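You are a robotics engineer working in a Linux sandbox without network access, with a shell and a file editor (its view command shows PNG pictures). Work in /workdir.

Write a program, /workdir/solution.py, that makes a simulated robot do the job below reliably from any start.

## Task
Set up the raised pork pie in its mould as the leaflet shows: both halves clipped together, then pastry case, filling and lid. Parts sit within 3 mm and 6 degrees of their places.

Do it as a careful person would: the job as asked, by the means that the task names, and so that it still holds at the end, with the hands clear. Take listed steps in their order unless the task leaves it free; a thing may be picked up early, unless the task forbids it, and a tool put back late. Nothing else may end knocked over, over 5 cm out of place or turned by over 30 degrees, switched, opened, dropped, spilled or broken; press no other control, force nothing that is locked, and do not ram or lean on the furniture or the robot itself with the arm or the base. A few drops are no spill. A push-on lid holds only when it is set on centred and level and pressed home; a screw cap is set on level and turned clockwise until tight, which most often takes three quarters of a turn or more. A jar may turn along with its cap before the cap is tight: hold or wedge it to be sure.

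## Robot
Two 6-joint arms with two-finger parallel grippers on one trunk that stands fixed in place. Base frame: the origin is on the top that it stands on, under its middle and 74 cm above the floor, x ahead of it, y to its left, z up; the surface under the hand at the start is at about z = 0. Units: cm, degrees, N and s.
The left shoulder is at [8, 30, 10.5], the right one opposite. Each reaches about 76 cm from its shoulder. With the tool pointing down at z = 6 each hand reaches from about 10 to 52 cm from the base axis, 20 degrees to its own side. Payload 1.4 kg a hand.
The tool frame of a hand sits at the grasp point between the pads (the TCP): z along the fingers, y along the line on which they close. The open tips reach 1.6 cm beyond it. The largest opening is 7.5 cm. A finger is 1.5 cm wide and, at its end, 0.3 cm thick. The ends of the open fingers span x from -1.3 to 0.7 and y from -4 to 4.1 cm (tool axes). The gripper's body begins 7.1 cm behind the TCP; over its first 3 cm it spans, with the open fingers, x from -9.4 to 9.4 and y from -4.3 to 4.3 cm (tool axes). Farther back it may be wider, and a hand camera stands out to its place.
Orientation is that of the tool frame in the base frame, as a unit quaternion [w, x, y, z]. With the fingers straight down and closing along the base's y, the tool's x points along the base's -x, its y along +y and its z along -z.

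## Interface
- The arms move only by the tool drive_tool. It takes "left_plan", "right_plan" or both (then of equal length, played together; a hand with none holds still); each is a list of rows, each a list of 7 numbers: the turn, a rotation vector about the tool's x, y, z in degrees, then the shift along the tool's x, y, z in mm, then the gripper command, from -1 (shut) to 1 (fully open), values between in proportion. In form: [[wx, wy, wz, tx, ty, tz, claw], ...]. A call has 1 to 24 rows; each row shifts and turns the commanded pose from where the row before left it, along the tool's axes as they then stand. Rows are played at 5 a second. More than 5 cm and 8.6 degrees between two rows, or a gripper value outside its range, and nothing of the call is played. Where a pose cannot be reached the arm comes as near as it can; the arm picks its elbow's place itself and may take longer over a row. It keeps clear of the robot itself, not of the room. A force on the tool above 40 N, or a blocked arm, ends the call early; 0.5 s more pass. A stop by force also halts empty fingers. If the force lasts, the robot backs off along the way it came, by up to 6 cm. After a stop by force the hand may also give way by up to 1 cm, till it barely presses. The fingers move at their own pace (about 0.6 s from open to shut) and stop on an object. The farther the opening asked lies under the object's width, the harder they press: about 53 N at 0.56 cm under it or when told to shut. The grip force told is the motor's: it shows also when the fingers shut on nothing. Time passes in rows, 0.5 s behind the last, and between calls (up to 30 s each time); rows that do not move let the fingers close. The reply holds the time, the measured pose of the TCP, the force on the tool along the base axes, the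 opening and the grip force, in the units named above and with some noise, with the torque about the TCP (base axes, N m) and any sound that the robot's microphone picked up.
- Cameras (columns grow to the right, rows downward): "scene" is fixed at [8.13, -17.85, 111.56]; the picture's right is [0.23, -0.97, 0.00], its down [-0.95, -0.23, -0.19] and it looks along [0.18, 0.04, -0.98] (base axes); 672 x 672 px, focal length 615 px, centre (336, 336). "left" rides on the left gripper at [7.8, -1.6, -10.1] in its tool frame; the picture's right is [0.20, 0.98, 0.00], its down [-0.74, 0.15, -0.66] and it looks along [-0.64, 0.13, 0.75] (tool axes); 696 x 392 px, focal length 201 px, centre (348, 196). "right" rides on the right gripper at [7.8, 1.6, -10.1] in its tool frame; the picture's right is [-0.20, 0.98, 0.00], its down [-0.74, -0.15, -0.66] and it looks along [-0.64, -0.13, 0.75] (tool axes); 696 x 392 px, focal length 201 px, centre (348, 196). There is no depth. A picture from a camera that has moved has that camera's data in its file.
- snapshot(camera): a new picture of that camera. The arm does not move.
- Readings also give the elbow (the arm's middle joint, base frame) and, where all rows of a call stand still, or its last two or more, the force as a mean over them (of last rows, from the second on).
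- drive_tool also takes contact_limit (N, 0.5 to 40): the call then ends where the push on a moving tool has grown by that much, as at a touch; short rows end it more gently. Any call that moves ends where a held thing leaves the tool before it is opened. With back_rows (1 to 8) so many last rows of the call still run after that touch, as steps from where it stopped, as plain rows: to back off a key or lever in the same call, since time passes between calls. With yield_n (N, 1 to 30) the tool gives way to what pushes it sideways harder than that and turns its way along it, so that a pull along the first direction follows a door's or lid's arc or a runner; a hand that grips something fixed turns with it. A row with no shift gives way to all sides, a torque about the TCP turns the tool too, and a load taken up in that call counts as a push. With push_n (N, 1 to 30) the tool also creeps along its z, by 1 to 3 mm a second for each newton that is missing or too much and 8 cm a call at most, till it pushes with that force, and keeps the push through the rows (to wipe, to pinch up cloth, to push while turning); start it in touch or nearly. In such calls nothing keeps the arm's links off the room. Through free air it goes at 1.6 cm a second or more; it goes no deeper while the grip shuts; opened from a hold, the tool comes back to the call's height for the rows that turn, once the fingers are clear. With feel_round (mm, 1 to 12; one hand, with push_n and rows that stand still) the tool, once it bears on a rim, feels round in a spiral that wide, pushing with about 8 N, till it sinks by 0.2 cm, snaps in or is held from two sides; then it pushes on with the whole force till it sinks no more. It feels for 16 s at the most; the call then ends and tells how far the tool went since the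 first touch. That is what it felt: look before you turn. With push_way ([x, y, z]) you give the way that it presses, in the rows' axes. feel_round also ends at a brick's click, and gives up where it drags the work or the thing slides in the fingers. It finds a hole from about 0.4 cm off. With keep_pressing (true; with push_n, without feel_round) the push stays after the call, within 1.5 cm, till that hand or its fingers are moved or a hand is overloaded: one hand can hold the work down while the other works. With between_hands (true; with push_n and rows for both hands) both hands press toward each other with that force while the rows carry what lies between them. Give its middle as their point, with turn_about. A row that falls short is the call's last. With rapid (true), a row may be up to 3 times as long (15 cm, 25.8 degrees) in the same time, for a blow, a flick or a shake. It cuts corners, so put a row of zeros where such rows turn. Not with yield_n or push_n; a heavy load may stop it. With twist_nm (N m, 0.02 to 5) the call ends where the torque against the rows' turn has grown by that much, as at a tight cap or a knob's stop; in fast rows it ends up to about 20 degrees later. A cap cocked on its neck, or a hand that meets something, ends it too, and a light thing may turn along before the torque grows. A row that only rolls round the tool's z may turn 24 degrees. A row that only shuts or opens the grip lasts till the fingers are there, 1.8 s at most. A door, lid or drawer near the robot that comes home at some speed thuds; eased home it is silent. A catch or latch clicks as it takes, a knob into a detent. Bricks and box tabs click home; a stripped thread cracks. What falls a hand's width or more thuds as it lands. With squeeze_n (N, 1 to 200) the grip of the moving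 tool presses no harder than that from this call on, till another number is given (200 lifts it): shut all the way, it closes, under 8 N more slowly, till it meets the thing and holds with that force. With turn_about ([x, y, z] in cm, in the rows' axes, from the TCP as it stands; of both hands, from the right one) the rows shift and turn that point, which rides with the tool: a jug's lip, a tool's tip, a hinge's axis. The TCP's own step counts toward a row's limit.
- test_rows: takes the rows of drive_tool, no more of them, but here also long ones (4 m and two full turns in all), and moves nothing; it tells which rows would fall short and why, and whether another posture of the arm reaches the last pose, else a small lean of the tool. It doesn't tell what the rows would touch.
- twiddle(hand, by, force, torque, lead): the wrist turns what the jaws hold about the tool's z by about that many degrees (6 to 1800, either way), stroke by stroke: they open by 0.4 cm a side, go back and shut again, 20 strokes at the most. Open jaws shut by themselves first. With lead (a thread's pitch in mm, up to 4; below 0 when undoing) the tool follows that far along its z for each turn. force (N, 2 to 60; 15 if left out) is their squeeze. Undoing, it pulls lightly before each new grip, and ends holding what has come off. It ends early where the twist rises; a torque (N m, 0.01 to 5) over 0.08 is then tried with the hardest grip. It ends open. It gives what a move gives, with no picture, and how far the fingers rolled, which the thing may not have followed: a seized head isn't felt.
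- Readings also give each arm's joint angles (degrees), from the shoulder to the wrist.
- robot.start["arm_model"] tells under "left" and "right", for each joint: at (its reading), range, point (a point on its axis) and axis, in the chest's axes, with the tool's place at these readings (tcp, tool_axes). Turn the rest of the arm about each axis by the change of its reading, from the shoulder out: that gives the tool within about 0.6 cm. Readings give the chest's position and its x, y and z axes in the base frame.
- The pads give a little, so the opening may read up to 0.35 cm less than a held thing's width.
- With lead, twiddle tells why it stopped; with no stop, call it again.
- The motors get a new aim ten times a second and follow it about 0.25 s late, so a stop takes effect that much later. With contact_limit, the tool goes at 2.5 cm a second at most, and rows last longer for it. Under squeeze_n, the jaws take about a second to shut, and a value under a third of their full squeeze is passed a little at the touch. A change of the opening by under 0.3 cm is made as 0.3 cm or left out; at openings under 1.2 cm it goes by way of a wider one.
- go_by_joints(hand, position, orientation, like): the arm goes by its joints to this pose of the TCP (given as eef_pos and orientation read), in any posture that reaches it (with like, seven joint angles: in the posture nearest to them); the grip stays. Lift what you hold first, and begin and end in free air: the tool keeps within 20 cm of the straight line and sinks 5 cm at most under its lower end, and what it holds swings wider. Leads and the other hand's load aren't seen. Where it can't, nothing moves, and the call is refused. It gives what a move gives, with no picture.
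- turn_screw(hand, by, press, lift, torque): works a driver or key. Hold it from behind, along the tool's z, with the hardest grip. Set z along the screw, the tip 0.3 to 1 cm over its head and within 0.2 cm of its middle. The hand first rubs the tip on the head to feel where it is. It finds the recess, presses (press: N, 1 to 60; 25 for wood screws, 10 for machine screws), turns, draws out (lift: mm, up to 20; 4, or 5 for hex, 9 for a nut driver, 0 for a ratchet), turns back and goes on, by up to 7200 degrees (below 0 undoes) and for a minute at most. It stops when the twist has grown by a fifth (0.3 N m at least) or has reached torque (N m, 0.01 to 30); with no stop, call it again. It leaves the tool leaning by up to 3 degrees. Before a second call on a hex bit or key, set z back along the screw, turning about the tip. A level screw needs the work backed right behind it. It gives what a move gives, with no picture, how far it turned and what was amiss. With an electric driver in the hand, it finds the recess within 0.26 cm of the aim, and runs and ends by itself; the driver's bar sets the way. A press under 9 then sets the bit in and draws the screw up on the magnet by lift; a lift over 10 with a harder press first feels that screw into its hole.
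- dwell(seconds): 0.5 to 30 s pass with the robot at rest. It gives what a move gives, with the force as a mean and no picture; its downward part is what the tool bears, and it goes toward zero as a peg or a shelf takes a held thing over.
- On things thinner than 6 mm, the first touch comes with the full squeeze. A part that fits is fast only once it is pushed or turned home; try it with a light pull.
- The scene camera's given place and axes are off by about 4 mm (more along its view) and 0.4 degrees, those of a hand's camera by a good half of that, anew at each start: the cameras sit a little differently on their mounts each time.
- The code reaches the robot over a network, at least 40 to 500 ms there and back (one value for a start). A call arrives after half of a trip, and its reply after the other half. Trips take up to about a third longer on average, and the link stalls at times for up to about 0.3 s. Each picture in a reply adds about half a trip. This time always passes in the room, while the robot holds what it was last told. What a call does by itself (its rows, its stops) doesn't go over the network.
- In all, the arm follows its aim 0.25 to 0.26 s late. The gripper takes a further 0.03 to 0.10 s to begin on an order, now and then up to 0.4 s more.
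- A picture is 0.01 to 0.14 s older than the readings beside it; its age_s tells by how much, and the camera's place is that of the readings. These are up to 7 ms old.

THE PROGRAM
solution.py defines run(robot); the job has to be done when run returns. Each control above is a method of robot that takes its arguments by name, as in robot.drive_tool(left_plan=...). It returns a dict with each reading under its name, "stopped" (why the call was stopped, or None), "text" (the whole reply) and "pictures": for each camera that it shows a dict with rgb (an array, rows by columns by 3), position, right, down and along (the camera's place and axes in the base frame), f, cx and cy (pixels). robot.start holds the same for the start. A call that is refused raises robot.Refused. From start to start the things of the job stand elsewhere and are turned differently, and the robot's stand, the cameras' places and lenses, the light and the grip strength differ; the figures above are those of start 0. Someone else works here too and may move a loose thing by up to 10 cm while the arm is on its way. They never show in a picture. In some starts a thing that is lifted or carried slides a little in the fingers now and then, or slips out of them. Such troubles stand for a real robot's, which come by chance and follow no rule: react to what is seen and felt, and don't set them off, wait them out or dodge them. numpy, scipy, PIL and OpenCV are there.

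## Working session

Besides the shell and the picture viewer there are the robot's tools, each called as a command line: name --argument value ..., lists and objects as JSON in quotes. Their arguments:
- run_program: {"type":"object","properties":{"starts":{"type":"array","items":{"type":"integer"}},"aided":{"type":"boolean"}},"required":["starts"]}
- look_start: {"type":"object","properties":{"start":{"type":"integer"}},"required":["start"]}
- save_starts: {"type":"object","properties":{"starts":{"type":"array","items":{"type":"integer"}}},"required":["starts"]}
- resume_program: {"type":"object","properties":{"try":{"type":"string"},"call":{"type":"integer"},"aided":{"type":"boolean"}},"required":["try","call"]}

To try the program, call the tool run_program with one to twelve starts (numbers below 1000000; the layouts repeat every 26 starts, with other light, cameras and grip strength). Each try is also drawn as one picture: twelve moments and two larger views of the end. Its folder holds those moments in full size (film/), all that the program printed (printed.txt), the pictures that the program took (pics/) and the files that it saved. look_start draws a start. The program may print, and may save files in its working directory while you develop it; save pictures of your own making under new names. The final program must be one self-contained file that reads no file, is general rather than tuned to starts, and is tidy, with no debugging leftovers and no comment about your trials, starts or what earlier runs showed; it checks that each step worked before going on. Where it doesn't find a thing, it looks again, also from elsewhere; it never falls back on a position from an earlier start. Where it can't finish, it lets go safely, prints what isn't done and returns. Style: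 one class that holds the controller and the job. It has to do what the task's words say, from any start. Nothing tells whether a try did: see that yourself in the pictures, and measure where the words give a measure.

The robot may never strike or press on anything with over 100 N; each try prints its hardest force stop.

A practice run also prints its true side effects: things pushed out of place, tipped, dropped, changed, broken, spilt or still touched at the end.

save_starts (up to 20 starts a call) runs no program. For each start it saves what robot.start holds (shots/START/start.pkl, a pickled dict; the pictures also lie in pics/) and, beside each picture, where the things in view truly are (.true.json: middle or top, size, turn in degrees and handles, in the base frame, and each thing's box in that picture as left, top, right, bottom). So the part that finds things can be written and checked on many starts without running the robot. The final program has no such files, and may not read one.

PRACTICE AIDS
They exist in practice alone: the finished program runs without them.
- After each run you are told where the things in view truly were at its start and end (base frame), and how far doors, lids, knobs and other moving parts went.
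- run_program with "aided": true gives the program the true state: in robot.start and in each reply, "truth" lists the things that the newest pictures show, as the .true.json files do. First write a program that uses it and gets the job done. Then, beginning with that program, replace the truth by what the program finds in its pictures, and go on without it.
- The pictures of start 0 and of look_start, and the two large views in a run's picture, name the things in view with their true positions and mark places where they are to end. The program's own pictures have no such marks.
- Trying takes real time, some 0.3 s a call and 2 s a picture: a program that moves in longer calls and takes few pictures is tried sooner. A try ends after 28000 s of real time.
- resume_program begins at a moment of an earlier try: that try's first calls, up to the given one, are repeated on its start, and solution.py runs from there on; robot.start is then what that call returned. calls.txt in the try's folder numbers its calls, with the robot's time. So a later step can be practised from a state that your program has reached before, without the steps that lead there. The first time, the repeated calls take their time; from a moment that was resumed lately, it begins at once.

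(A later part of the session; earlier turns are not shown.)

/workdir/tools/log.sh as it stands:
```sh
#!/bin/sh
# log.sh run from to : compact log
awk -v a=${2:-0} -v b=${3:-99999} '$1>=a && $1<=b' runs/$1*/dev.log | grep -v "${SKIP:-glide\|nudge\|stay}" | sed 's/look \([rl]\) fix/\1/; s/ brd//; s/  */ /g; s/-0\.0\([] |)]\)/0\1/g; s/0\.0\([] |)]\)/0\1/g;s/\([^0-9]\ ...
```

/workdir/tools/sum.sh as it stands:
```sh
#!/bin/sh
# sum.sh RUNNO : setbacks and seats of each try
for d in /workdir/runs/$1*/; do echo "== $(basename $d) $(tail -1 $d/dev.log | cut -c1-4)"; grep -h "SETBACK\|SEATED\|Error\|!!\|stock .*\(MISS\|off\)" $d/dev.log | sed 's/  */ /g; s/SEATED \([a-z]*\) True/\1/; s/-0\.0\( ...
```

```bash
cd /workdir; SKIP='nudge' W=170 tools/log.sh 023_start21 0 36 | head -60
```

```text
 3 glide r 3 [ 1. -57. 16.] miss [-.01 .05 -.01]
 5 glide l 3 [ 1. 57. 16.] miss [-.02 . -.09]
 7 stock half off (array([-.91, -.13, .56]), -.3336452097044287, (92, 90))
 7 take half left .7 [.44 3.98 2.60|10.7 122.0 122.0] aside [ -8. 12. 109. 44. 3. 4.]
 9 glide l 2 [39. 25. 11.] miss [-.07 .13 .14]
 10 l .55 .78
 10 inspect half .60 [-29.14 6.49 .51|71.5 -75.5 -84.6] e(.1 -.1 .4 -0 91/90)
 10 take half left .6 [.44 3.98 2.60|10.7 122.0 122.0] aside [ -8. 9. 114. 38. 3. 4.]
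 11 glide l 1 [39. 25. 7.] miss [-.02 .07 -.1 ]
 12 l .19 .69 half .52/1.0[-29.17 6.49 -101.8] e(.1 -.1 .4 0 91/90)
 13 glide l 1 [39. 25. 4.] miss [-.03 .18 -.01]
 14 l .06 .59 half .43/1.0[-29.22 6.51 -102.1] e(.1 -.1 .4 -0 91/90)
 15 l .03 .60 half .43/1.0[-29.21 6.50 -102.3] e(.1 -.1 .4 -0 91/90)
 16 fingers 0 -> 5.13 56.1 N
 17 glide l 1 [39. 25. 7.] miss [-.16 .1 -.29]
 18 l .12 .71 held .47 at [-29.58 6.11 1.08|66.2 -77.3 -80.8] e(-.1 0 -.1 -0 90/90) Fz-1.4 SLID[.14 .00 .37|0 4.0 0]
 21 glide l 3 [29. 7. 8.] miss [ .06 -.22 -.14]
 22 l .09 .73 held .47 at [-16.01 -1.78 2.40|13.3 -24.2 -128.3] e(-.1 .3 .2 -4 22/21) Fz-1.1 SLID[-.00 .00 .00|0 0 0]
 23 glide l 1 [29. 7. 6.] miss [-.16 .04 -.08]
 24 l .03 .35 held .46 at [-16.40 -2.03 .76|11.7 -24.1 -128.3] e(-.2 .3 .1 -4 21/20) Fz-.5 SLID[-.00 -.00 .00|0 0 0]
 26 fingers 5.9 -> 5.93 .3 N
 27 glide l 1 [26. 5. 6.] miss [ .13 -.09 .21]
 28 !! left hand out of reach, approached as far as the arm can: row 10 (row 10: joint 4 at its end (1 is at the shoulder); short by .2 cm and 3.0 degrees)
 28 glide l 1 [26. 5. 10.] miss [ .13 -.06 .08]
 28 SETBACK there is no clear way
 29 !! left hand out of reach, approached as far as the arm can: row 9 (row 9: joint 4 at its end (1 is at the shoulder); short by .5 cm and 0 degrees)
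 29 glide l 1 [26. 2. 12.] miss [ .34 2.56 -1.71]
 29 SETBACK there is no clear way
 30 glide l 1 [26. 1. 13.] miss [ .25 2.9 -1.9 ]
 30 SETBACK there is no clear way
 31 glide l 1 [27. 2. 14.] miss [ .07 3.16 -2.17]
 31 SETBACK there is no clear way
 32 !! left hand out of reach, approached as far as the arm can: row 2 (row 2: joint 4, 5, 6 at its end (1 is at the shoulder); short by 1.5 cm and 4.0 degrees)
 32 glide l 1 [27. 4. 16.] miss [-.17 2.73 -4.58]
 32 SETBACK there is no clear way
 33 !! left hand out of reach, approached as far as the arm can: row 2 (row 2: joint 5, 6 at its end (1 is at the shoulder); short by 2.5 cm and 4.0 degrees)
 33 glide l 1 [28. 5. 15.] miss [-.2 1.83 -5.36]
 33 SETBACK there is no clear way
 34 !! left hand out of reach, approached as far as the arm can: row 2 (row 2: joint 5, 6 at its end (1 is at the shoulder); short by 2.2 cm and 2.0 degrees)
 34 glide l 1 [28. 6. 14.] miss [-.28 1.13 -4.07]
 34 SETBACK there is no clear way
 35 SETBACK there is no clear way
 36 !! left hand out of reach, approached as far as the arm can: row 2 (row 2: joint 5, 6 at its end (1 is at the shoulder); short by .3 cm and 0 degrees)
 36 glide l 1 [27. 7. 14.] miss [-.2 .73 -3.71]
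 36 SETBACK there is no clear way
```

```bash
cd /workdir; tools/sum.sh 023_start16 | uniq -f1 | head -30;  tools/sum.sh 023_start2/../023_start2 2>/dev/null | uniq -f1 | head -14
```

```text
== 023_start16 247 
 41 half s.58 .09 .1 [-.08 -.03 .30|.1 0 179.9] T (0 .05 0 0/0)
 73 half s.54 .07 .9 [-.01 .06 .30|0 0 .9] T (0 -.05 0 0/0) (0 -.05 0 0/0)
111 clip s.55 .15 2.8 [-6.09 -.13 .30|0 0 177.2] T (.05 -.1 0 1/0)
148 SEATED clip False s.43 .32 .7 [6.47 -.03 .30|0 0 -.7] T (.05 -.1 0 1/0) (.35 -.1 0 0/0)
148 SETBACK the mould clip is .3 cm and 1 degrees off its place
155 SEATED clip False s.57 .31 1.6 [6.45 -.08 .30|0 0 -1.6] T (.05 -.1 0 1/0) (.35 -.1 0 0/0)
199 clip s.54 .13 1.3 [6.02 -.01 .30|0 0 -1.3] T (-.05 0 0 -1/0) (-.15 0 0 -1/0)
234 case s.30 .32 .9 [-.17 -.27 .70|0 0 -.9] T (-.2 -.3 0 0/0)
237 stock clip off (([ 17.17, 5.16, -11.66]), -79.71143962285791, (6, 36)) clip off (([ 20.09, 8.43, -13.7 ]), -175.2506376789816, (90, 36))
237 SETBACK the mould clip cannot be reached
238 stock clip off (([ 17.17, 5.16, -11.46]), -79.71143962285791, (6, 34)) clip off (([ 20.09, 8.43, -13.5 ]), -175.2506376789816, (90, 34))
238 SETBACK the mould clip cannot be reached
239 stock clip off (([ 17.17, 5.16, -11.26]), -79.71143962285791, (6, 33)) clip off (([ 20.09, 8.43, -13.3 ]), -175.2506376789816, (90, 33))
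239 SETBACK the mould clip cannot be reached
240 stock clip off (([ 17.17, 5.06, -11.06]), -79.71143962285791, (6, 31)) clip off (([ 20.09, 8.33, -13.1 ]), -175.2506376789816, (90, 31))
240 SETBACK the mould clip cannot be reached
241 stock clip off (([ 17.17, 5.06, -10.96]), -79.71143962285791, (6, 30)) clip off (([ 20.09, 8.33, -13. ]), -175.2506376789816, (90, 30))
241 SETBACK the mould clip cannot be reached
242 stock clip off (([ 17.17, 4.96, -10.86]), -79.71143962285791, (6, 29)) clip off (([ 20.09, 8.23, -12.9 ]), -175.2506376789816, (90, 29))
242 SETBACK the mould clip cannot be reached
243 stock clip off (([ 17.17, 4.96, -10.66]), -78.71143962285791, (6, 28)) clip off (([ 20.09, 8.23, -12.7 ]), -174.2506376789816, (90, 28))
243 SETBACK the mould clip cannot be reached
244 stock clip off (([ 17.17, 4.96, -10.56]), -78.71143962285791, (6, 27)) clip off (([ 20.09, 8.23, -12.6 ]), -174.2506376789816, (90, 27))
244 SETBACK the mould clip cannot be reached
245 stock clip off (([ 17.17, 4.96, -10.46]), -78.71143962285791, (6, 26)) clip off (([ 20.09, 8.23, -12.5 ]), -174.2506376789816, (90, 26))
245 SETBACK the mould clip cannot be reached
246 stock clip off (([ 17.17, 4.96, -10.36]), -78.71143962285791, (6, 25)) clip off (([ 20.09, 8.23, -12.4 ]), -174.2506376789816, (90, 25))
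246 SETBACK the mould clip cannot be reached
247 stock clip off (([ 17.17, 4.96, -10.26]), -78.71143962285791, (6, 24)) clip off (([ 20.09, 8.23, -12.3 ]), -174.2506376789816, (90, 24))
== 023_start2 229 
 7 stock clip MISSING filling MISSING
 19 SETBACK  row 24 (right hand): the held thing left the tool
 24 stock clip MISSING filling MISSING
 65 SETBACK  row 10 (right hand): the held thing left the tool
 70 stock clip MISSING filling MISSING
125 half s.61 .05 .1 [.01 -.05 .30|-.1 -.1 179.9] T (-.1 .05 0 0/0)
128 stock clip MISSING filling MISSING
163 half s.56 .04 0 [.00 .04 .30|0 0 0] T (0 -.05 0 0/0) (-.1 -.05 0 0/0)
166 stock clip MISSING filling MISSING
210 clip s.59 .14 2.0 [-6.08 -.12 .30|0 0 178.0] T (.05 -.1 0 0/0)
213 stock clip MISSING filling MISSING
217 SETBACK the mould clip cannot be reached
220 stock clip off (([18.23, -1.66, -. ]), 142.72117739877046, (0, 0)) filling MISSING
```

```bash
cd /workdir && wc -l src/*.py && cat build.sh && ls tools dev
```

```text
  204 src/a_geometry.py
  284 src/b_shapes.py
  250 src/c_vision.py
  376 src/d_see.py
  191 src/e_move.py
  173 src/f_plan.py
  294 src/g_job.py
 1772 total
#!/bin/sh
cd /workdir/src && cat [a-z]_*.py > ../dev/pie.py
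dev:
__pycache__
core.py
dbg.py
exp.py
harness.py
load.py
pie.py
pie_old.py
rep.py
t1.py
t10.py
t11.py
t12.py
t2.py
t3.py
t4.py
t5.py
t6.py
t7.py
t8.py
t9.py
t_clip.py
t_held.py
t_hold.py
t_insp.py
t_joints.py
t_plan.py
t_reg.py
t_rest.py
t_scale.py
t_scale2.py
t_scale3.py
t_scene.py
t_shape.py
t_slides.py

tools:
crop.py
ed.py
layouts.py
log.sh
mont.py
sheet.py
sum.sh
zoom.py
```

```bash
cd /workdir && cat src/a_geometry.py src/b_shapes.py
```

```text
"""Sets up a raised pork pie: two mould halves, two clips, pastry case, filling and lid.

Things are found by laying the outlines of their shapes on the edges in the pictures. Each
picture from a hand also locates that hand over the red board, which corrects the arm's
readings. Lengths are in cm, angles in degrees, and a pose is a 4 x 4 matrix.
"""
import itertools
import math
from types import SimpleNamespace as Record

import cv2
import numpy as np
from scipy.spatial import ConvexHull
from scipy.spatial.transform import Rotation


# ---------------------------------------------------------------- poses

UP = np.array([0, 0, 1.0])


def rot(vector):
    return cv2.Rodrigues(np.radians(np.asarray(vector, float)))[0]


def rotvec(pose):
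    return np.degrees(Rotation.from_matrix(pose[:3, :3]).as_rotvec())


def frame(position=(0, 0, 0), turn=None):
    pose = np.eye(4)
    pose[:3, 3] = position
    if turn is not None:
        pose[:3, :3] = rot(turn)
    return pose


def spin(x=0, y=0, z=0):
    return frame(turn=(x, y, z))


def shift(x=0, y=0, z=0):
    return frame((x, y, z))


def inv(pose):
    inverse = np.eye(4)
    inverse[:3, :3] = pose[:3, :3].T
    inverse[:3, 3] = -pose[:3, :3].T @ pose[:3, 3]
    return inverse


def apply(pose, points):
    return np.asarray(points) @ pose[:3, :3].T + pose[:3, 3]


def norm(vectors):
    return np.linalg.norm(vectors, axis=-1)


def unit(vectors):
    return vectors / (norm(vectors)[..., None] + 1e-12)


def turned_about(pose, point, turn):
    """The pose turned by a rotation vector of the room about a point of the room."""
    return frame(point, turn) @ frame(-np.asarray(point)) @ pose


def swung(pose, point, start, end):
    """The pose turned about a point, so that one direction of the room goes over into another."""
    axis = np.cross(start, end)
    return turned_about(pose, point, unit(axis) * math.degrees(math.atan2(norm(axis), start @ end)))


def apart(first, second):
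    """Distance and angle between two poses."""
    step = inv(first) @ second
    return norm(step[:3, 3]), norm(rotvec(step))


def heading(pose):
    return math.degrees(math.atan2(pose[1, 0], pose[0, 0]))


def tilt(pose):
    return math.degrees(math.acos(np.clip(pose[2, 2], -1, 1)))


def levelled(pose, height):
    return frame((*pose[:2, 3], height), (0, 0, heading(pose)))


def laid_flat(pose, point):
    """The pose turned about a point till the steepest of its axes is vertical."""
    axis = np.abs(pose[2, :3]).argmax()
    return swung(pose, point, pose[:3, axis] * np.sign(pose[2, axis]), UP)


def is_flat(pose):
    return np.abs(pose[2, :3]).max() > math.cos(math.radians(1.5))


def ramp(value, low, high):
    return np.clip((value - low) / (high - low), 0, 1)


def eased(length, pace, braking):
    """Shares of a way, in steps up to `pace` long that grow from a creep and shrink to one."""
    for count in itertools.count(2):
        steps = np.minimum(pace, 0.25 * np.minimum(1.7 ** np.arange(count),
                                                   braking ** np.arange(count)[::-1]))
        if steps.sum() >= length:
            return np.cumsum(steps) / steps.sum()


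# ---------------------------------------------------------------- arms

# Joints: turret, shoulder, elbow, wrist pitch, wrist side, wrist roll.
JOINT_LOW = np.array([-140, -80, 28, -88, -88, -118.0])
JOINT_HIGH = np.array([140, 110, 170, 88, 88, 118.0])
FRICTION = np.array([0.27, 0.5, 0.55, 0.35, 0.3, 0.4])  # how far a joint trails its aim
RUN_UP = 0.6  # a joint that sticks makes no turn shorter than this
SHOULDER, WRIST = [1], [3, 4, 5]
POINTING_DOWN = np.diag([-1.0, 1, -1, 1])


def arm_geometry(start, side):
    model = start['arm_model'][side]
    points = np.array(model['point']) + start['chest position']
    tool = frame(np.array(model['tcp']) + start['chest position'])
    tool[:3, :3] = np.array(model['tool_axes']).T
    roll_axis = np.array(model['axis'][6])
    wrist = points[6] + roll_axis * ((points[5] - points[6]) @ roll_axis)
    upper, fore = points[3] - points[1], points[4] - points[3]
    return Record(foot=np.r_[points[0, :2], points[1, 2]], out=norm((points[1] - points[0])[:2]),
                  upper=norm(upper), fore=norm(fore), link=norm(wrist - points[4]),
                  bend=math.degrees(math.acos(unit(upper) @ unit(fore))) - model['at'][3],
                  wrist=apply(inv(tool), wrist))


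def joints_for(arm, pose):
    """Joint angles for a pose of the tool; out of reach, the elbow comes out past its limit."""
    x, y, z = (pose[:3, :3] @ arm.wrist + pose[:3, 3] - arm.foot).tolist()
    turret = math.atan2(y, x)
    c, s = math.cos(turret), math.sin(turret)
    radial, sideways, up = (np.array([[c, s, 0], [-s, c, 0], [0, 0, 1]]) @ pose[:3, :3]).tolist()
    pitch = (math.atan2(radial[2], up[2]) + 0.5) % math.tau - 0.5
    c, s = math.cos(pitch), math.sin(pitch)
    side = -math.asin(max(-1, min(1, sideways[2])))
    roll = math.atan2(s * up[1] - c * radial[1], c * radial[0] - s * up[0])
    reach, rise = math.hypot(x, y) - arm.out - arm.link * s, z - arm.link * c
    fold = (reach ** 2 + rise ** 2 - arm.upper ** 2 - arm.fore ** 2) / (2 * arm.upper * arm.fore)
    fold = math.acos(max(-1, min(1, fold)))
    shoulder = math.atan2(reach, rise) - math.atan2(
        arm.fore * math.sin(fold), arm.upper + arm.fore * math.cos(fold))
    elbow = fold - math.radians(arm.bend)
    return np.degrees([turret, shoulder, elbow, pitch - shoulder - elbow, side, roll])


def links_at(arm, joints):
    """Frames of the upper arm, forearm, wrist link and tool."""
    upper = frame(arm.foot, (0, 0, joints[0])) @ frame((arm.out, 0, 0), (0, joints[1], 0))
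    fore = upper @ frame((0, 0, arm.upper), (0, joints[2] + arm.bend, 0))
    link = fore @ frame((0, 0, arm.fore), (0, joints[3] - arm.bend, 0))
    wrist = link @ frame((0, 0, arm.link), (joints[4], 0, 0)) @ spin(z=joints[5])
    return upper, fore, link, wrist @ frame(-arm.wrist)


def tool_at(arm, joints):
    return links_at(arm, joints)[-1]


def slack(arm, pose):
    """How far the joint nearest to a limit is from it at this pose."""
    joints = joints_for(arm, pose)
    return min((joints - JOINT_LOW).min(), (JOINT_HIGH - joints).min())


def within_reach(arm, pose, margin=3):
    """The pose, leaning away from the arm's foot as far as it takes to reach it."""
    away = unit((pose[:3, 3] - arm.foot)[:2])
    for lean in range(0, 46, 3):
        leaning = turned_about(pose, pose[:3, 3], (lean * away[1], -lean * away[0], 0))
        if slack(arm, leaning) >= margin:
            return leaning
    return pose


def poses_between(arm, start, end, shares):
    """Poses on the way: the tool swings round the arm's foot and turns as the joints do."""
    ends = []
    for pose in (start, end):
        x, y, z = pose[:3, 3] - arm.foot
        ends.append(np.r_[math.atan2(y, x), math.hypot(x, y), z, joints_for(arm, pose)])
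    poses = []
    for share in shares:
        bearing, radius, height, *joints = ends[0] + share * (ends[1] - ends[0])
        pose = tool_at(arm, joints)
        pose[:3, 3] = arm.foot + (radius * math.cos(bearing), radius * math.sin(bearing), height)
        poses.append(within_reach(arm, pose, margin=0))
    return poses


# ---------------------------------------------------------------- shapes

def oval(a, b, z, corners=32):
    angles = np.arange(corners) * math.tau / corners
    return np.c_[a * np.cos(angles), b * np.sin(angles), np.full(corners, z)]


def ovals(*sizes):
    return [oval(*size) for size in sizes]


def rounded(a, b, z, radius):
    angles = np.radians(np.concatenate([90 * k + np.linspace(0, 90, 5) for k in range(4)]))
    signs = np.repeat([(1, 1), (-1, 1), (-1, -1), (1, -1)], 5, axis=0)
    points = signs * (a - radius, b - radius) + radius * np.c_[np.cos(angles), np.sin(angles)]
    return np.c_[points, np.full(20, z)]


def oblong(x0, x1, y0, y1, z):
    return np.array([(x0, y0, z), (x1, y0, z), (x1, y1, z), (x0, y1, z)], float)


def block(x0, x1, y0, y1, z0, z1):
    return [oblong(x0, x1, y0, y1, z0), oblong(x0, x1, y0, y1, z1)]


def solid(*lofts, crease=35, cue=None, rim_only=False):
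    """A mesh of closed pieces, each skinned over a list of rings.

    The cue rates the colours on both sides of an edge in a picture as this thing's border.
    """
    corners, faces = np.zeros((0, 3)), np.zeros((0, 3), int)
    for rings in lofts:
        n, points = len(rings[0]), np.vstack(rings)
        last = len(points) - n
        skin = [(0, i + 1, i) for i in range(1, n - 1)]
        skin += [(last, last + i, last + i + 1) for i in range(1, n - 1)]
        for a in range(last):
            b = a - a % n + (a + 1) % n
            skin += [(a, b, b + n), (a, b + n, a + n)]
        skin = np.array(skin)
        if np.linalg.det(points[skin]).sum() < 0:
            skin = skin[:, ::-1]
        corners, faces = np.vstack([corners, points]), np.vstack([faces, skin + len(corners)])
    a, b, c = corners[faces].transpose(1, 0, 2)
    normals = unit(np.cross(b - a, c - a))
    neighbours = {}
    for index, face in enumerate(faces.tolist()):
        for i in range(3):
            neighbours.setdefault(tuple(sorted((face[i], face[i - 1]))), []).append(index)
    edges, sides = np.array(list(neighbours)), np.array(list(neighbours.values()))
    flatness = (normals[sides[:, 0]] * normals[sides[:, 1]]).sum(1)
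    bent = flatness < 0.99999
    middle = (corners.min(0) + corners.max(0)) / 2
    return Record(corners=corners, faces=faces, normals=normals, levels=(normals * a).sum(1),
                  edges=edges[bent], sides=sides[bent], cue=cue, rim_only=rim_only,
                  sharp=flatness[bent] < math.cos(math.radians(crease)),
                  middle=middle, size=np.ptp(corners, axis=0), radius=norm(corners - middle).max())


def squashed(mesh, axis, ratio):
    stretch = np.eye(3) + (ratio - 1) * np.outer(axis, axis)
    corners = mesh.middle + (mesh.corners - mesh.middle) @ stretch
    normals = unit(mesh.normals @ np.linalg.inv(stretch))
    levels = (normals * corners[mesh.faces[:, 0]]).sum(1)
    return Record(**{**vars(mesh), 'corners': corners, 'normals': normals, 'levels': levels})


def surface_points(mesh, spacing=0.4):
    points = []
    for a, b, c in mesh.corners[mesh.faces]:
        steps = np.linspace(0, 1, int(max(norm(b - a), norm(c - a)) / spacing * 1.5) + 2)
        u, v = (grid.ravel()[:, None] for grid in np.meshgrid(steps, steps))
        points.append(a + u * (b - a) + u * v * (c - b))
    points = np.vstack(points)
    return points[np.unique(np.round(points / spacing), axis=0, return_index=True)[1]]


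def redness(colour):
    return (colour[..., 0] - np.maximum(colour[..., 1], colour[..., 2])) / (colour[..., 0] + 12)


def yellowness(colour):
    return (np.minimum(colour[..., 0], colour[..., 1]) - colour[..., 2]) / (colour[..., 0] + 12)


def is_red(colour):
    return ramp(redness(colour), 0.24, 0.36)


def is_pastry(colour):
    return ramp(yellowness(colour), 0.07, 0.12) * ramp(redness(colour), 0.28, 0.18)


def is_meat(colour):
    red = redness(colour)
    return ramp(red, 0.08, 0.14) * ramp(red, 0.41, 0.33) * ramp(yellowness(colour), 0.12, 0.07)


def is_brass(colour):
    return ramp(yellowness(colour), 0.1, 0.2)


def is_steel(colour):
    return 1 - is_pastry(colour)


def board_border(inside, outside):
    darker = ramp(outside[..., 0] / (inside[..., 0] + 1), 0.85, 0.72)
    return is_red(inside) * np.maximum(1 - is_red(outside), darker)


def plate_border(inside, outside):
    return (1 - is_red(inside)) * (0.3 + 0.7 * is_red(outside))


def meat_border(inside, outside):
    return is_meat(inside) * (1 - 0.7 * is_meat(outside))


def finger_border(inside, outside):
    return ramp(inside.max(-1), 110, 80) * ramp(outside.max(-1) - inside.max(-1), 10, 30)


def half_mesh():
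    angles = np.linspace(0, math.pi, 21)[1:-1]
    inner = [(6.6, 0), (4.5, 0), *zip(4.5 * np.cos(angles), 3.1 * np.sin(angles))]
    outer = [(6.6, 0.2), (4.7, 0.2), *zip(4.7 * np.cos(angles), 3.3 * np.sin(angles))]
    inner += [(-4.5, 0), (-6.6, 0)]
    outer += [(-4.7, 0.2), (-6.6, 0.2)]
    return solid([np.array([(*i, 0), (*o, 0), (*o, 5.2), (*i, 5.2)]) for i, o in zip(inner, outer)])


def clip_mesh():
    """A capped channel, open toward -x, whose jaws taper at the foot."""
    outer = [(-0.8, 0.6), (0.8, 0.6), (0.8, -0.6), (-0.8, -0.6)]
    inner = [(-0.8, 0.3, 0.5), (0.5, 0.3, 0.2), (0.5, -0.3, 0.2), (-0.8, -0.3, 0.5)]
    return solid([np.array([i, (*o, 0), (*o, 5.3), (*i[:2], 5.3)]) for i, o in zip(inner, outer)],
                 block(-0.8, 0.8, -0.6, 0.6, 5.3, 5.6))


def lid_mesh():
    """A plug under a fluted disc with a six-sided chimney."""
    def flutes(z):
        return np.where(np.arange(48)[:, None] % 2, oval(4.32, 2.92, z, 48), oval(4.59, 3.19, z, 48))

    return solid([oval(3.8, 2.4, 0, 48), oval(3.8, 2.4, 0.7, 48), flutes(0.7), flutes(1.3),
                  oval(0.5, 0.5, 1.3, 48)],
                 [oval(r, r, z, 6) for r, z in [(0.97, 1.3), (0.97, 2.8), (0.64, 2.8), (0.64, 1.31)]],
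                 crease=80)


def finger_mesh(side, margin=0.0):
    sections = [(1.59 + margin, -0.48, 0.33, 0.31), (1.44, -0.77, 0.57, 0.24),
                (-0.4, -2.24, 0.55, 0.57), (-2, -3.27, 0.67, 0.91), (-4, -4.73, 0.64, 1.82)]
    if margin:
        sections.append((-7, -9, 1.1, 2))
    return solid([oblong(back - margin, front + margin, 0, side * (thick + margin), z)
                  for z, back, front, thick in sections], cue=finger_border, rim_only=True)


def hand_boxes(opening):
    """Low and high corners of boxes that enclose the fingers, body, camera and wrist."""
    boxes = [(-9.9, 1.4, -4.4, 4.4, -12, -6.5), (1.4, 10.2, -4, 4, -13, -7),
             (-9, 0, -4.5, 4.5, -22, -12)]
    for back, thick, z0, z1 in [(-1.1, 0.33, 1, 1.6), (-1.7, 0.45, 0.3, 1), (-2.2, 0.6, -0.4, 0.3),
                                (-3.3, 0.9, -2, -0.4), (-4.8, 1.8, -4, -2), (-7, 2, -5.5, -4),
                                (-9.6, 2, -8, -5.5)]:
        near, far = opening / 2, opening / 2 + thick
        boxes += [(back, 0.65, near, far, z0, z1), (back, 0.65, -far, -near, z0, z1)]
    boxes = np.array(boxes)
    return boxes[:, 0::2], boxes[:, 1::2]


def box_gap(low, high, points):
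    """Distance from the nearest point to the nearest box, counted up to 3 cm."""
    points = points[((points > low.min(0) - 3) & (points < high.max(0) + 3)).all(1)][:, None]
    return norm(np.maximum(0, np.maximum(low - points, points - high))).min(initial=3)


def meets_itself(arm, tool):
    """Whether the gripper's body or its camera comes too near the arm's foot or upper arm."""
    upper = links_at(arm, joints_for(arm, tool))[0]
    low, high = hand_boxes(0)
    for link, length, margins in ((upper, 21, (4.9, 2.2)), (frame(arm.foot), -10.5, (7.9, 3.5))):
        axis = apply(inv(tool) @ link, np.linspace((0, 0, 0), length * UP, 12))
        gaps = norm(np.maximum(0, np.maximum(low[:2] - axis[:, None], axis[:, None] - high[:2])))
        if (gaps < margins).any():
            return True
    return False


ON_ITS_SIDE, ON_ITS_BACK = spin(x=90), spin(x=-90)


def pinches(point, across, depth, width, opening, cost=0, leans=(-10, 0, -20, 10, -30, -45, 20)):
    """Ways to close the fingers along the heading `across`, `depth` deep below a top point."""
    side_view = np.array([(back + share * (0.57 - back), 0, z) for share in (0, 1)
                          for z in np.arange(1.5, -2, -0.05) for back in [0.8 * z - 1.92]])
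    grips = []
    for lean, turn in itertools.product(leans, (-90, 90)):
        tool = POINTING_DOWN @ spin(y=lean)
        x, _, z = apply(tool, side_view).T
        touching = x[z < z.min() + depth]
        tool[:3, 3] = -(touching.min() + touching.max()) / 2, 0, -z.min() - depth
        grips.append(Record(pose=frame(point, (0, 0, across + turn)) @ tool, width=width,
                            opening=opening, cost=cost + ((lean + 8) / 15) ** 2))
    return grips


def end_pinches(mesh, depth, x=0.0, rest=ON_ITS_SIDE):
    """Ways to take a thing that has fallen over by its top and its foot."""
    length, top = mesh.size[2], apply(rest, mesh.corners)[:, 2].max()
    grips = pinches((x, apply(rest, mesh.middle)[1], top), 90, depth, length, length + 2)
    return [Record(**{**vars(grip), 'pose': inv(rest) @ grip.pose}) for grip in grips]


def half_grips():
    grips = []
    for angle, cost in [(90, 0), (70, 2), (110, 2), (50, 6), (130, 6)]:
        c, s = math.cos(math.radians(angle)), math.sin(math.radians(angle))
        across = math.degrees(math.atan2(s / 3.2, c / 4.6))
        grips += pinches((4.6 * c, 3.2 * s, 5.2), across, 2.2, 0.2, 2.6, cost)
    return grips


def kind(name, mesh, tint, reversible=False, **traits):
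    """What all things of one sort share.

    twins, flips: turns that leave it looking the same; rests: its turns standing and fallen over;
    grips, lying_grips, spare_grips: poses of the tool on it; squeeze: the grip's force in N;
    topple: a tilt from which it falls onto its foot;
    mouth, drop: its heights over its place where it enters and where it is let go;
    leeway: how well it has to be lined up; play: the spread of its pose in the fingers.
    """
    defaults = dict(twins=[np.eye(4), spin(z=180)], tinted=0.8, rests=[np.eye(4)], grips=[],
                    lying_grips=[], spare_grips=[])
    points = surface_points(mesh)
    return Record(name=name, mesh=mesh, tint=tint, points=points, centre=points.mean(0),
                  flips=[np.eye(4)] + reversible * [shift(z=mesh.size[2]) @ spin(y=180)],
                  **{**defaults, **traits})


BOARD_TOP = 1.5
BOARD = solid(block(-27.88, 27.88, -13.88, 13.88, 1.49, BOARD_TOP), cue=board_border, rim_only=True)
BOARD_ROUGH = solid(block(-28, 28, -14, 14, 0, BOARD_TOP), rim_only=True,
                    cue=lambda inside, outside: is_red(inside) * (1 - is_red(outside)))
FINGERS = {side: finger_mesh(side) for side in (1, -1)}
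FINGER_COVERS = {side: finger_mesh(side, margin=0.15) for side in (1, -1)}
HAND_COVER = solid(block(-9.6, 1.2, -5.6, 5.6, -21, -5.6))
LINK_COVER = solid(block(-5.5, 5.5, -5.5, 5.5, -5, 30))
FOOT_COVER = solid(block(-5, 5, -5.5, 5.5, -10.5, 0), block(-5, 5, -11, 11, -10.5, -10))
POLE = solid([oval(5.5, 5.5, 0, 12), oval(5.5, 5.5, 6, 12)], [oval(3, 3, 6, 8), oval(3, 3, 70, 8)])

PLATE_MESH = solid([rounded(8, 4.5, z, 2) for z in (0.29, 0.3)], cue=plate_border, rim_only=True)
HALF_MESH = half_mesh()
CASE_MESH = solid(ovals((4.18, 2.78, 0), (4.38, 2.98, 0.2), (4.38, 2.98, 5.6), (4, 2.6, 5.6),
                        (4, 2.6, 0.5)), crease=50)
FILLING_MESH = solid(ovals((3.09, 1.72, 0), (3.64, 2.27, 0.5), (3.64, 2.27, 3.55),
                           (3.14, 1.77, 4.1)), cue=meat_border, rim_only=True)

BASE = kind('mould base', PLATE_MESH, lambda colour: 1 - is_red(colour))
HALF = kind('mould half', HALF_MESH, is_steel, reversible=True, twins=[np.eye(4)],
            rests=[np.eye(4), ON_ITS_SIDE, ON_ITS_BACK], grips=half_grips(),
            lying_grips=end_pinches(HALF_MESH, 0.9) + [
                grip for x in (-5.3, 5.3) for grip in end_pinches(HALF_MESH, 0.9, x, ON_ITS_BACK)],
            squeeze=200, topple=21, mouth=0.5, drop=0.1, play=(0.06, 0.03, 0.08, 2.5, 2, 1))
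CLIP = kind('mould clip', clip_mesh(), is_brass, twins=[np.eye(4)], tinted=0.3,
            rests=[np.eye(4), spin(y=90)], grips=pinches((0, 0, 5.6), 90, 1.8, 1.2, 3),
            squeeze=200, mouth=5.2, drop=0.05, leeway=0.14, play=(0.03, 0.03, 0.06, 1, 1, 1))
CASE = kind('pastry case', CASE_MESH, is_pastry, rests=[np.eye(4), ON_ITS_SIDE],
            grips=pinches((0, 0, 5.6), 90, 1.4, 6, 7.5), lying_grips=end_pinches(CASE_MESH, 1.6),
            squeeze=5, topple=20, mouth=4.9, drop=0.9, leeway=0.1,
            play=(0.03, 0.03, 0.06, 1.5, 2, 3))
FILLING = kind('pork filling', FILLING_MESH, is_meat, reversible=True,
               rests=[np.eye(4), ON_ITS_SIDE], grips=pinches((0, 0, 4.1), 90, 1.5, 4.54, 6.6),
               spare_grips=pinches((0, 0, 4.1), 0, 1.9, 7.28, 7.5, cost=8),
               lying_grips=end_pinches(FILLING_MESH, 1.6), squeeze=5, topple=28, mouth=5.1,
               drop=2.7, leeway=0.15, play=(0.02, 0.03, 0.06, 1.5, 0.5, 2))
LID = kind('pastry lid', lid_mesh(), is_pastry,
           grips=[grip for across in (90, 30, 150)
                  for grip in pinches((0, 0, 2.8), across, 1.2, 1.9, 4)],
           squeeze=5, mouth=0.7, drop=0.05, leeway=0.1, play=(0.03, 0.03, 0.06, 1.5, 1.5, 2))
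```

```bash
cd /workdir && cat src/c_vision.py
```

```text
# ---------------------------------------------------------------- pictures

def white_balance(rgb):
    """Gains that make the light, nearly colourless parts of a picture grey."""
    pixels = rgb[::4, ::4].reshape(-1, 3).astype(np.float32)
    bright = pixels.max(1)
    pale = pixels[(bright > 70) & (bright < 245) & (pixels.min(1) > 0.65 * bright)]
    gains = np.median(pale.mean(1, keepdims=True) / pale, axis=0) if len(pale) > 50 else np.ones(3)
    return gains.astype(np.float32)


def view_of(picture, gains):
    """A picture with its camera. `riders` (camera's frame) and `blockers` hide what is behind."""
    pose = frame(picture['position'])
    u, _, w = np.linalg.svd(np.array([picture['right'], picture['down'], picture['along']]).T)
    pose[:3, :3] = u @ w
    image = cv2.GaussianBlur(picture['rgb'].astype(np.float32) * gains, (0, 0), 0.6)
    return Record(pose=pose, focal=picture['f'], image=image, riders=[], blockers=[],
                  centre=np.array([picture['cx'], picture['cy']]) - 0.5)


def pixels_of(view, points):
    """Where points of the camera's frame lie in the picture."""
    return points[..., :2] / np.maximum(points[..., 2:], 0.5) * view.focal + view.centre


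def sample(image, pixels):
    pixels = pixels.astype(np.float32)
    return cv2.remap(image, pixels[..., 0], pixels[..., 1], cv2.INTER_LINEAR,
                     borderMode=cv2.BORDER_REPLICATE)


def hidden_by(mesh, pose, points):
    """Which points lie behind the mesh; both are given in the camera's frame."""
    hidden = np.zeros(len(points), bool)
    near = norm(np.cross(unit(points), apply(pose, mesh.middle))) < mesh.radius
    if near.any():
        facing = mesh.normals @ inv(pose)[:3, 3] - mesh.levels > 1e-3
        triangles = apply(pose, mesh.corners)[mesh.faces[facing]]
        shares = np.linalg.inv(triangles.transpose(0, 2, 1)).reshape(-1, 3) @ points[near].T
        shares = shares.reshape(len(triangles), 3, near.sum())
        behind = shares.sum(1) > 1 + 0.12 / norm(points[near])
        hidden[near] = ((shares.min(1) > 0) & behind).any(0)
    return hidden


def in_sight(view, points, blockers):
    """Which points of the room show in the picture."""
    to_camera = inv(view.pose)
    points = apply(to_camera, points)
    pixels = pixels_of(view, points)
    limits = np.array(view.image.shape[1::-1]) - 4
    shown = (points[:, 2] > 2) & (pixels > 3).all(1) & (pixels < limits).all(1)
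    for mesh, pose in view.riders + [(mesh, to_camera @ pose) for mesh, pose in blockers]:
        shown[shown] = ~hidden_by(mesh, pose, points[shown])
    return shown


def outline(view, mesh, pose, step=3.0):
    """Points, `step` pixels apart, and directions along the edges that face the camera."""
    eye = apply(inv(pose), view.pose[:3, 3])
    facing = (mesh.normals @ eye > mesh.levels)[mesh.sides]
    drawn = facing[:, 0] != facing[:, 1]
    if not mesh.rim_only:
        drawn |= mesh.sharp & facing.any(1)
    starts, ends = mesh.corners[mesh.edges[drawn]].transpose(1, 0, 2)
    lengths = norm(ends - starts) * view.focal / np.maximum(norm((starts + ends) / 2 - eye), 8)
    along = np.r_[0, np.cumsum(lengths)]
    marks = np.arange(step / 2, along[-1], step)
    edge = np.searchsorted(along, marks) - 1
    points = starts[edge] + ((marks - along[edge]) / lengths[edge])[:, None] * (ends - starts)[edge]
    directions = unit(ends - starts)[edge]
    outward = mesh.normals[mesh.sides[drawn]].sum(1)[edge]
    directions[(np.cross(points - eye, directions) * outward).sum(1) < 0] *= -1
    unhidden = ~hidden_by(mesh, inv(view.pose) @ pose, apply(inv(view.pose) @ pose, points))
    return points[unhidden], directions[unhidden]


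def edge_normals(view, pose, points, directions):
    """The outline's points in the camera's frame, and its outward normals in the picture."""
    pose = inv(view.pose) @ pose
    points = apply(pose, points)
    return points, unit(np.cross(points, directions @ pose[:3, :3].T)[:, :2])


def nearest_edges(view, pixels, normals, reach, cue):
    """How far along each normal the best edge lies, and how clear it is (0 to 1)."""
    steps = np.arange(-2 * reach - 3, 2 * reach + 3.01, 0.5)
    line = pixels[:, None] + steps[:, None] * normals[:, None]
    aside = normals[:, None, ::-1] * (1, -1)
    colours = sum(sample(view.image, line + side * aside) for side in (-1, 0, 1)) / 3
    slope = norm(colours[:, 2:] - colours[:, :-2])
    before, here, after = slope[:, 2:-4], slope[:, 3:-3], slope[:, 4:-2]
    clarity = here / (here + 8) * ((here >= before) & (here > after) & (here > 2.5))
    if cue:
        clarity = clarity * cue(colours[:, :-8], colours[:, 8:])
    steps = steps[4:-4]
    best = np.arange(len(pixels)), (clarity * np.exp(-0.5 * (steps / reach) ** 2)).argmax(1)
    curve = np.minimum(before[best] - 2 * here[best] + after[best], -1e-3)
    between = np.clip(0.25 * (before[best] - after[best]) / curve, -0.25, 0.25)
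    return steps[best[1]] + between, clarity[best]


def body(mesh, pose, doubt, pivot=None, start=None):
    """An unknown pose: `doubt` is its spread along and about the axes of the pivot frame."""
    if pivot is None:
        pivot = frame(apply(pose, mesh.middle))
    return Record(mesh=mesh, guess=pose, pose=pose if start is None else start, pivot=pivot,
                  weight=1 / np.square(doubt), support=0.0, shown=0.0, agreement=np.zeros(0),
                  rates=np.zeros((0, 6)))


def pixel_rates(view, mover, points, normals):
    """How far the points move along the normals for each cm and degree of the mover."""
    to_pivot = inv(mover.pivot) @ view.pose
    rates = np.c_[normals, -(normals * points[:, :2]).sum(1) / points[:, 2]]
    rates = rates * (view.focal / points[:, 2:]) @ to_pivot[:3, :3].T
    return np.c_[rates, np.radians(np.cross(apply(to_pivot, points), rates))]


def fit(view, bodies, reaches, camera=None):
    """Moves the bodies, and the camera if it is given as one, till outlines and edges agree.

    Each body is left with its `support` by edges and the share of its outline that is `shown`.
    """
    movers = bodies + ([camera] if camera else [])
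    weights = np.concatenate([mover.weight for mover in movers])
    for turn, reach in enumerate(reaches):
        if turn % 3 == 0:
            for one in bodies:
                points, directions = outline(view, one.mesh, one.pose)
                others = [(other.mesh, other.pose) for other in bodies if other is not one]
                shown = in_sight(view, apply(one.pose, points), view.blockers + others)
                one.outline = points[shown], directions[shown]
                one.shown, one.support = shown.sum() / max(len(shown), 1), 0.0
        seen, rates, offsets, clarities = [], [], [], []
        for index, one in enumerate(bodies):
            if len(one.outline[0]) < 4:
                continue
            points, normals = edge_normals(view, one.pose, *one.outline)
            offset, clarity = nearest_edges(view, pixels_of(view, points), normals, reach,
                                            one.mesh.cue)
            rate = np.zeros((len(points), len(weights)))
            rate[:, 6 * index:6 * index + 6] = pixel_rates(view, one, points, normals)
            if camera:
                rate[:, -6:] = -pixel_rates(view, camera, points, normals)
            seen.append(one)
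            rates.append(rate)
            offsets.append(offset)
            clarities.append(clarity)
        if not seen:
            return
        rate, offset, clarity = (np.concatenate(rows) for rows in (rates, offsets, clarities))
        strays = [inv(mover.pivot) @ mover.pose @ inv(mover.guess) @ mover.pivot for mover in movers]
        stray = np.concatenate([np.r_[pose[:3, 3], rotvec(pose)] for pose in strays])
        step = np.zeros(len(weights))
        for scale in (1, 0.6, 0.4):
            trust = clarity / (reach * (1 + ((offset - rate @ step) / (scale * reach)) ** 2)) ** 2
            step = np.linalg.solve((rate.T * trust) @ rate + np.diag(weights),
                                   (rate.T * trust) @ offset - weights * stray)
        for mover, move in zip(movers, step.reshape(-1, 6)):
            mover.pose = mover.pivot @ frame(move[:3], move[3:]) @ inv(mover.pivot) @ mover.pose
        if camera:
            view.pose = camera.pose
        for one, rate, offset, clarity in zip(seen, rates, offsets, clarities):
            one.agreement = clarity * np.exp(-0.5 * ((offset - rate @ step) / 0.7) ** 2)
            one.support, one.rates = one.agreement.mean(), rate


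def tint_share(view, kind, pose):
    """How much of what shows of a thing at this pose has its colour."""
    points = apply(pose, kind.mesh.middle + 0.92 * (kind.points[::7] - kind.mesh.middle))
    points = points[in_sight(view, points, view.blockers)]
    if not len(points):
        return 0.0
    pixels = pixels_of(view, apply(inv(view.pose), points))
    return float(kind.tint(sample(view.image, pixels[None])).mean())


def unexplained(view, known, board):
    """A mask of the picture without the known things and the board's border."""
    mask = np.ones(view.image.shape[:2], np.float32)
    to_camera = inv(view.pose)
    for mesh, pose in view.riders + [(mesh, to_camera @ pose) for mesh, pose in known]:
        corners = apply(pose, mesh.corners)
        if corners[:, 2].min() > 1:
            hull = cv2.convexHull(pixels_of(view, corners).round().astype(np.int32))
            cv2.fillConvexPoly(mask, hull, 0)
    border = apply(to_camera @ board, outline(view, BOARD_ROUGH, board, step=1.5)[0])
    for pixel in pixels_of(view, border[border[:, 2] > 1]).round().astype(int).tolist():
        cv2.circle(mask, pixel, 1, 0, -1)
    return cv2.erode(mask, np.ones((3, 3)))


def edge_maps(view, mask, blur):
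    """How clear the edges are in each of eight directions."""
    dx, dy = (cv2.Sobel(view.image, cv2.CV_32F, *order) / 8 for order in ((1, 0), (0, 1)))
    slopes = np.array([norm(dx * math.cos(angle) + dy * math.sin(angle))
                       for angle in np.arange(8) * math.pi / 8])
    strongest = slopes.max(0) + 1e-6
    clarity = ramp(slopes / strongest, 0.75, 0.97) * ramp(strongest, 2, 16) ** 0.7 * mask
    return np.array([cv2.GaussianBlur(layer, (0, 0), blur) for layer in clarity.astype(np.float32)])


def likely_poses(view, kind, spots, mask, at_rest, count):
    """The poses near the spots, standing or lying, that best explain edges and colours."""
    to_camera = inv(view.pose)
    scale = view.focal / norm(np.mean(spots, axis=0) - view.pose[:3, 3])
    edges = edge_maps(view, mask, blur=max(1.0, 0.22 * scale))
    tint = kind.tint(view.image) * mask
    limits = np.array(tint.shape[::-1]) - 1

    def lookup(points, offsets):
        pixels = pixels_of(view, points + (offsets @ to_camera[:3, :3].T)[:, None])
        return tuple(np.clip(pixels.round().astype(int), 0, limits).transpose(2, 0, 1)[::-1])

    promise = (cv2.GaussianBlur(edges.sum(0), (0, 0), 2 * scale)
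               * cv2.GaussianBlur(tint, (0, 0), 2 * scale))
    promise = promise[lookup(apply(to_camera, [(0, 0, 3)]), spots)][:, 0]
    edges -= 0.7 * edges.mean(0)
    grid = np.array([(x, y, 0) for x in np.arange(-1.8, 2, 0.4) for y in np.arange(-1.8, 2, 0.4)])
    inner = kind.points[::len(kind.points) // 25]
    found = []
    for spot, rest in itertools.product(spots[np.argsort(-promise)[:4 * count]], kind.rests):
        for yaw in range(0, 360 // len(kind.twins if rest[2, 2] > 0.5 else kind.flips), 10):
            pose = at_rest(kind, frame(spot, (0, 0, yaw)) @ rest @ frame(-kind.centre))
            points, normals = edge_normals(view, pose, *outline(view, kind.mesh, pose, 0.6 * scale))
            layers = np.round(np.arctan2(*normals.T[::-1]) * 8 / math.pi).astype(int) % 8
            scores = edges[(layers, *lookup(points, grid))].sum(1) / max(len(points), 1)
            scores *= 0.1 + tint[lookup(apply(to_camera @ pose, inner), grid)].mean(1)
            found.append((scores.max(), frame(grid[scores.argmax()]) @ pose))
    best = []
    for _, pose in sorted(found, key=lambda entry: -entry[0]):
        if all(gap > 1.5 or angle > 25 for gap, angle in (apart(pose, other) for other in best)):
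            best.append(pose)
            if len(best) == count:
                break
    return best


def rated_fit(view, kind, guess, doubt, reach):
    """A guess refined by edges up to `reach` cm off, with a `rating` between 0 and 1."""
    scale = view.focal / norm(guess[:3, 3] - view.pose[:3, 3])
    found = body(kind.mesh, guess, doubt)
    fit(view, [found], np.maximum(1, reach * scale * np.array([1, 0.7, 0.5, 0.3, 0.15, 0])))
    found.rating = (found.support * min(1, found.shown / 0.6)
                    * min(1, tint_share(view, kind, found.pose) / kind.tinted))
    return found
```

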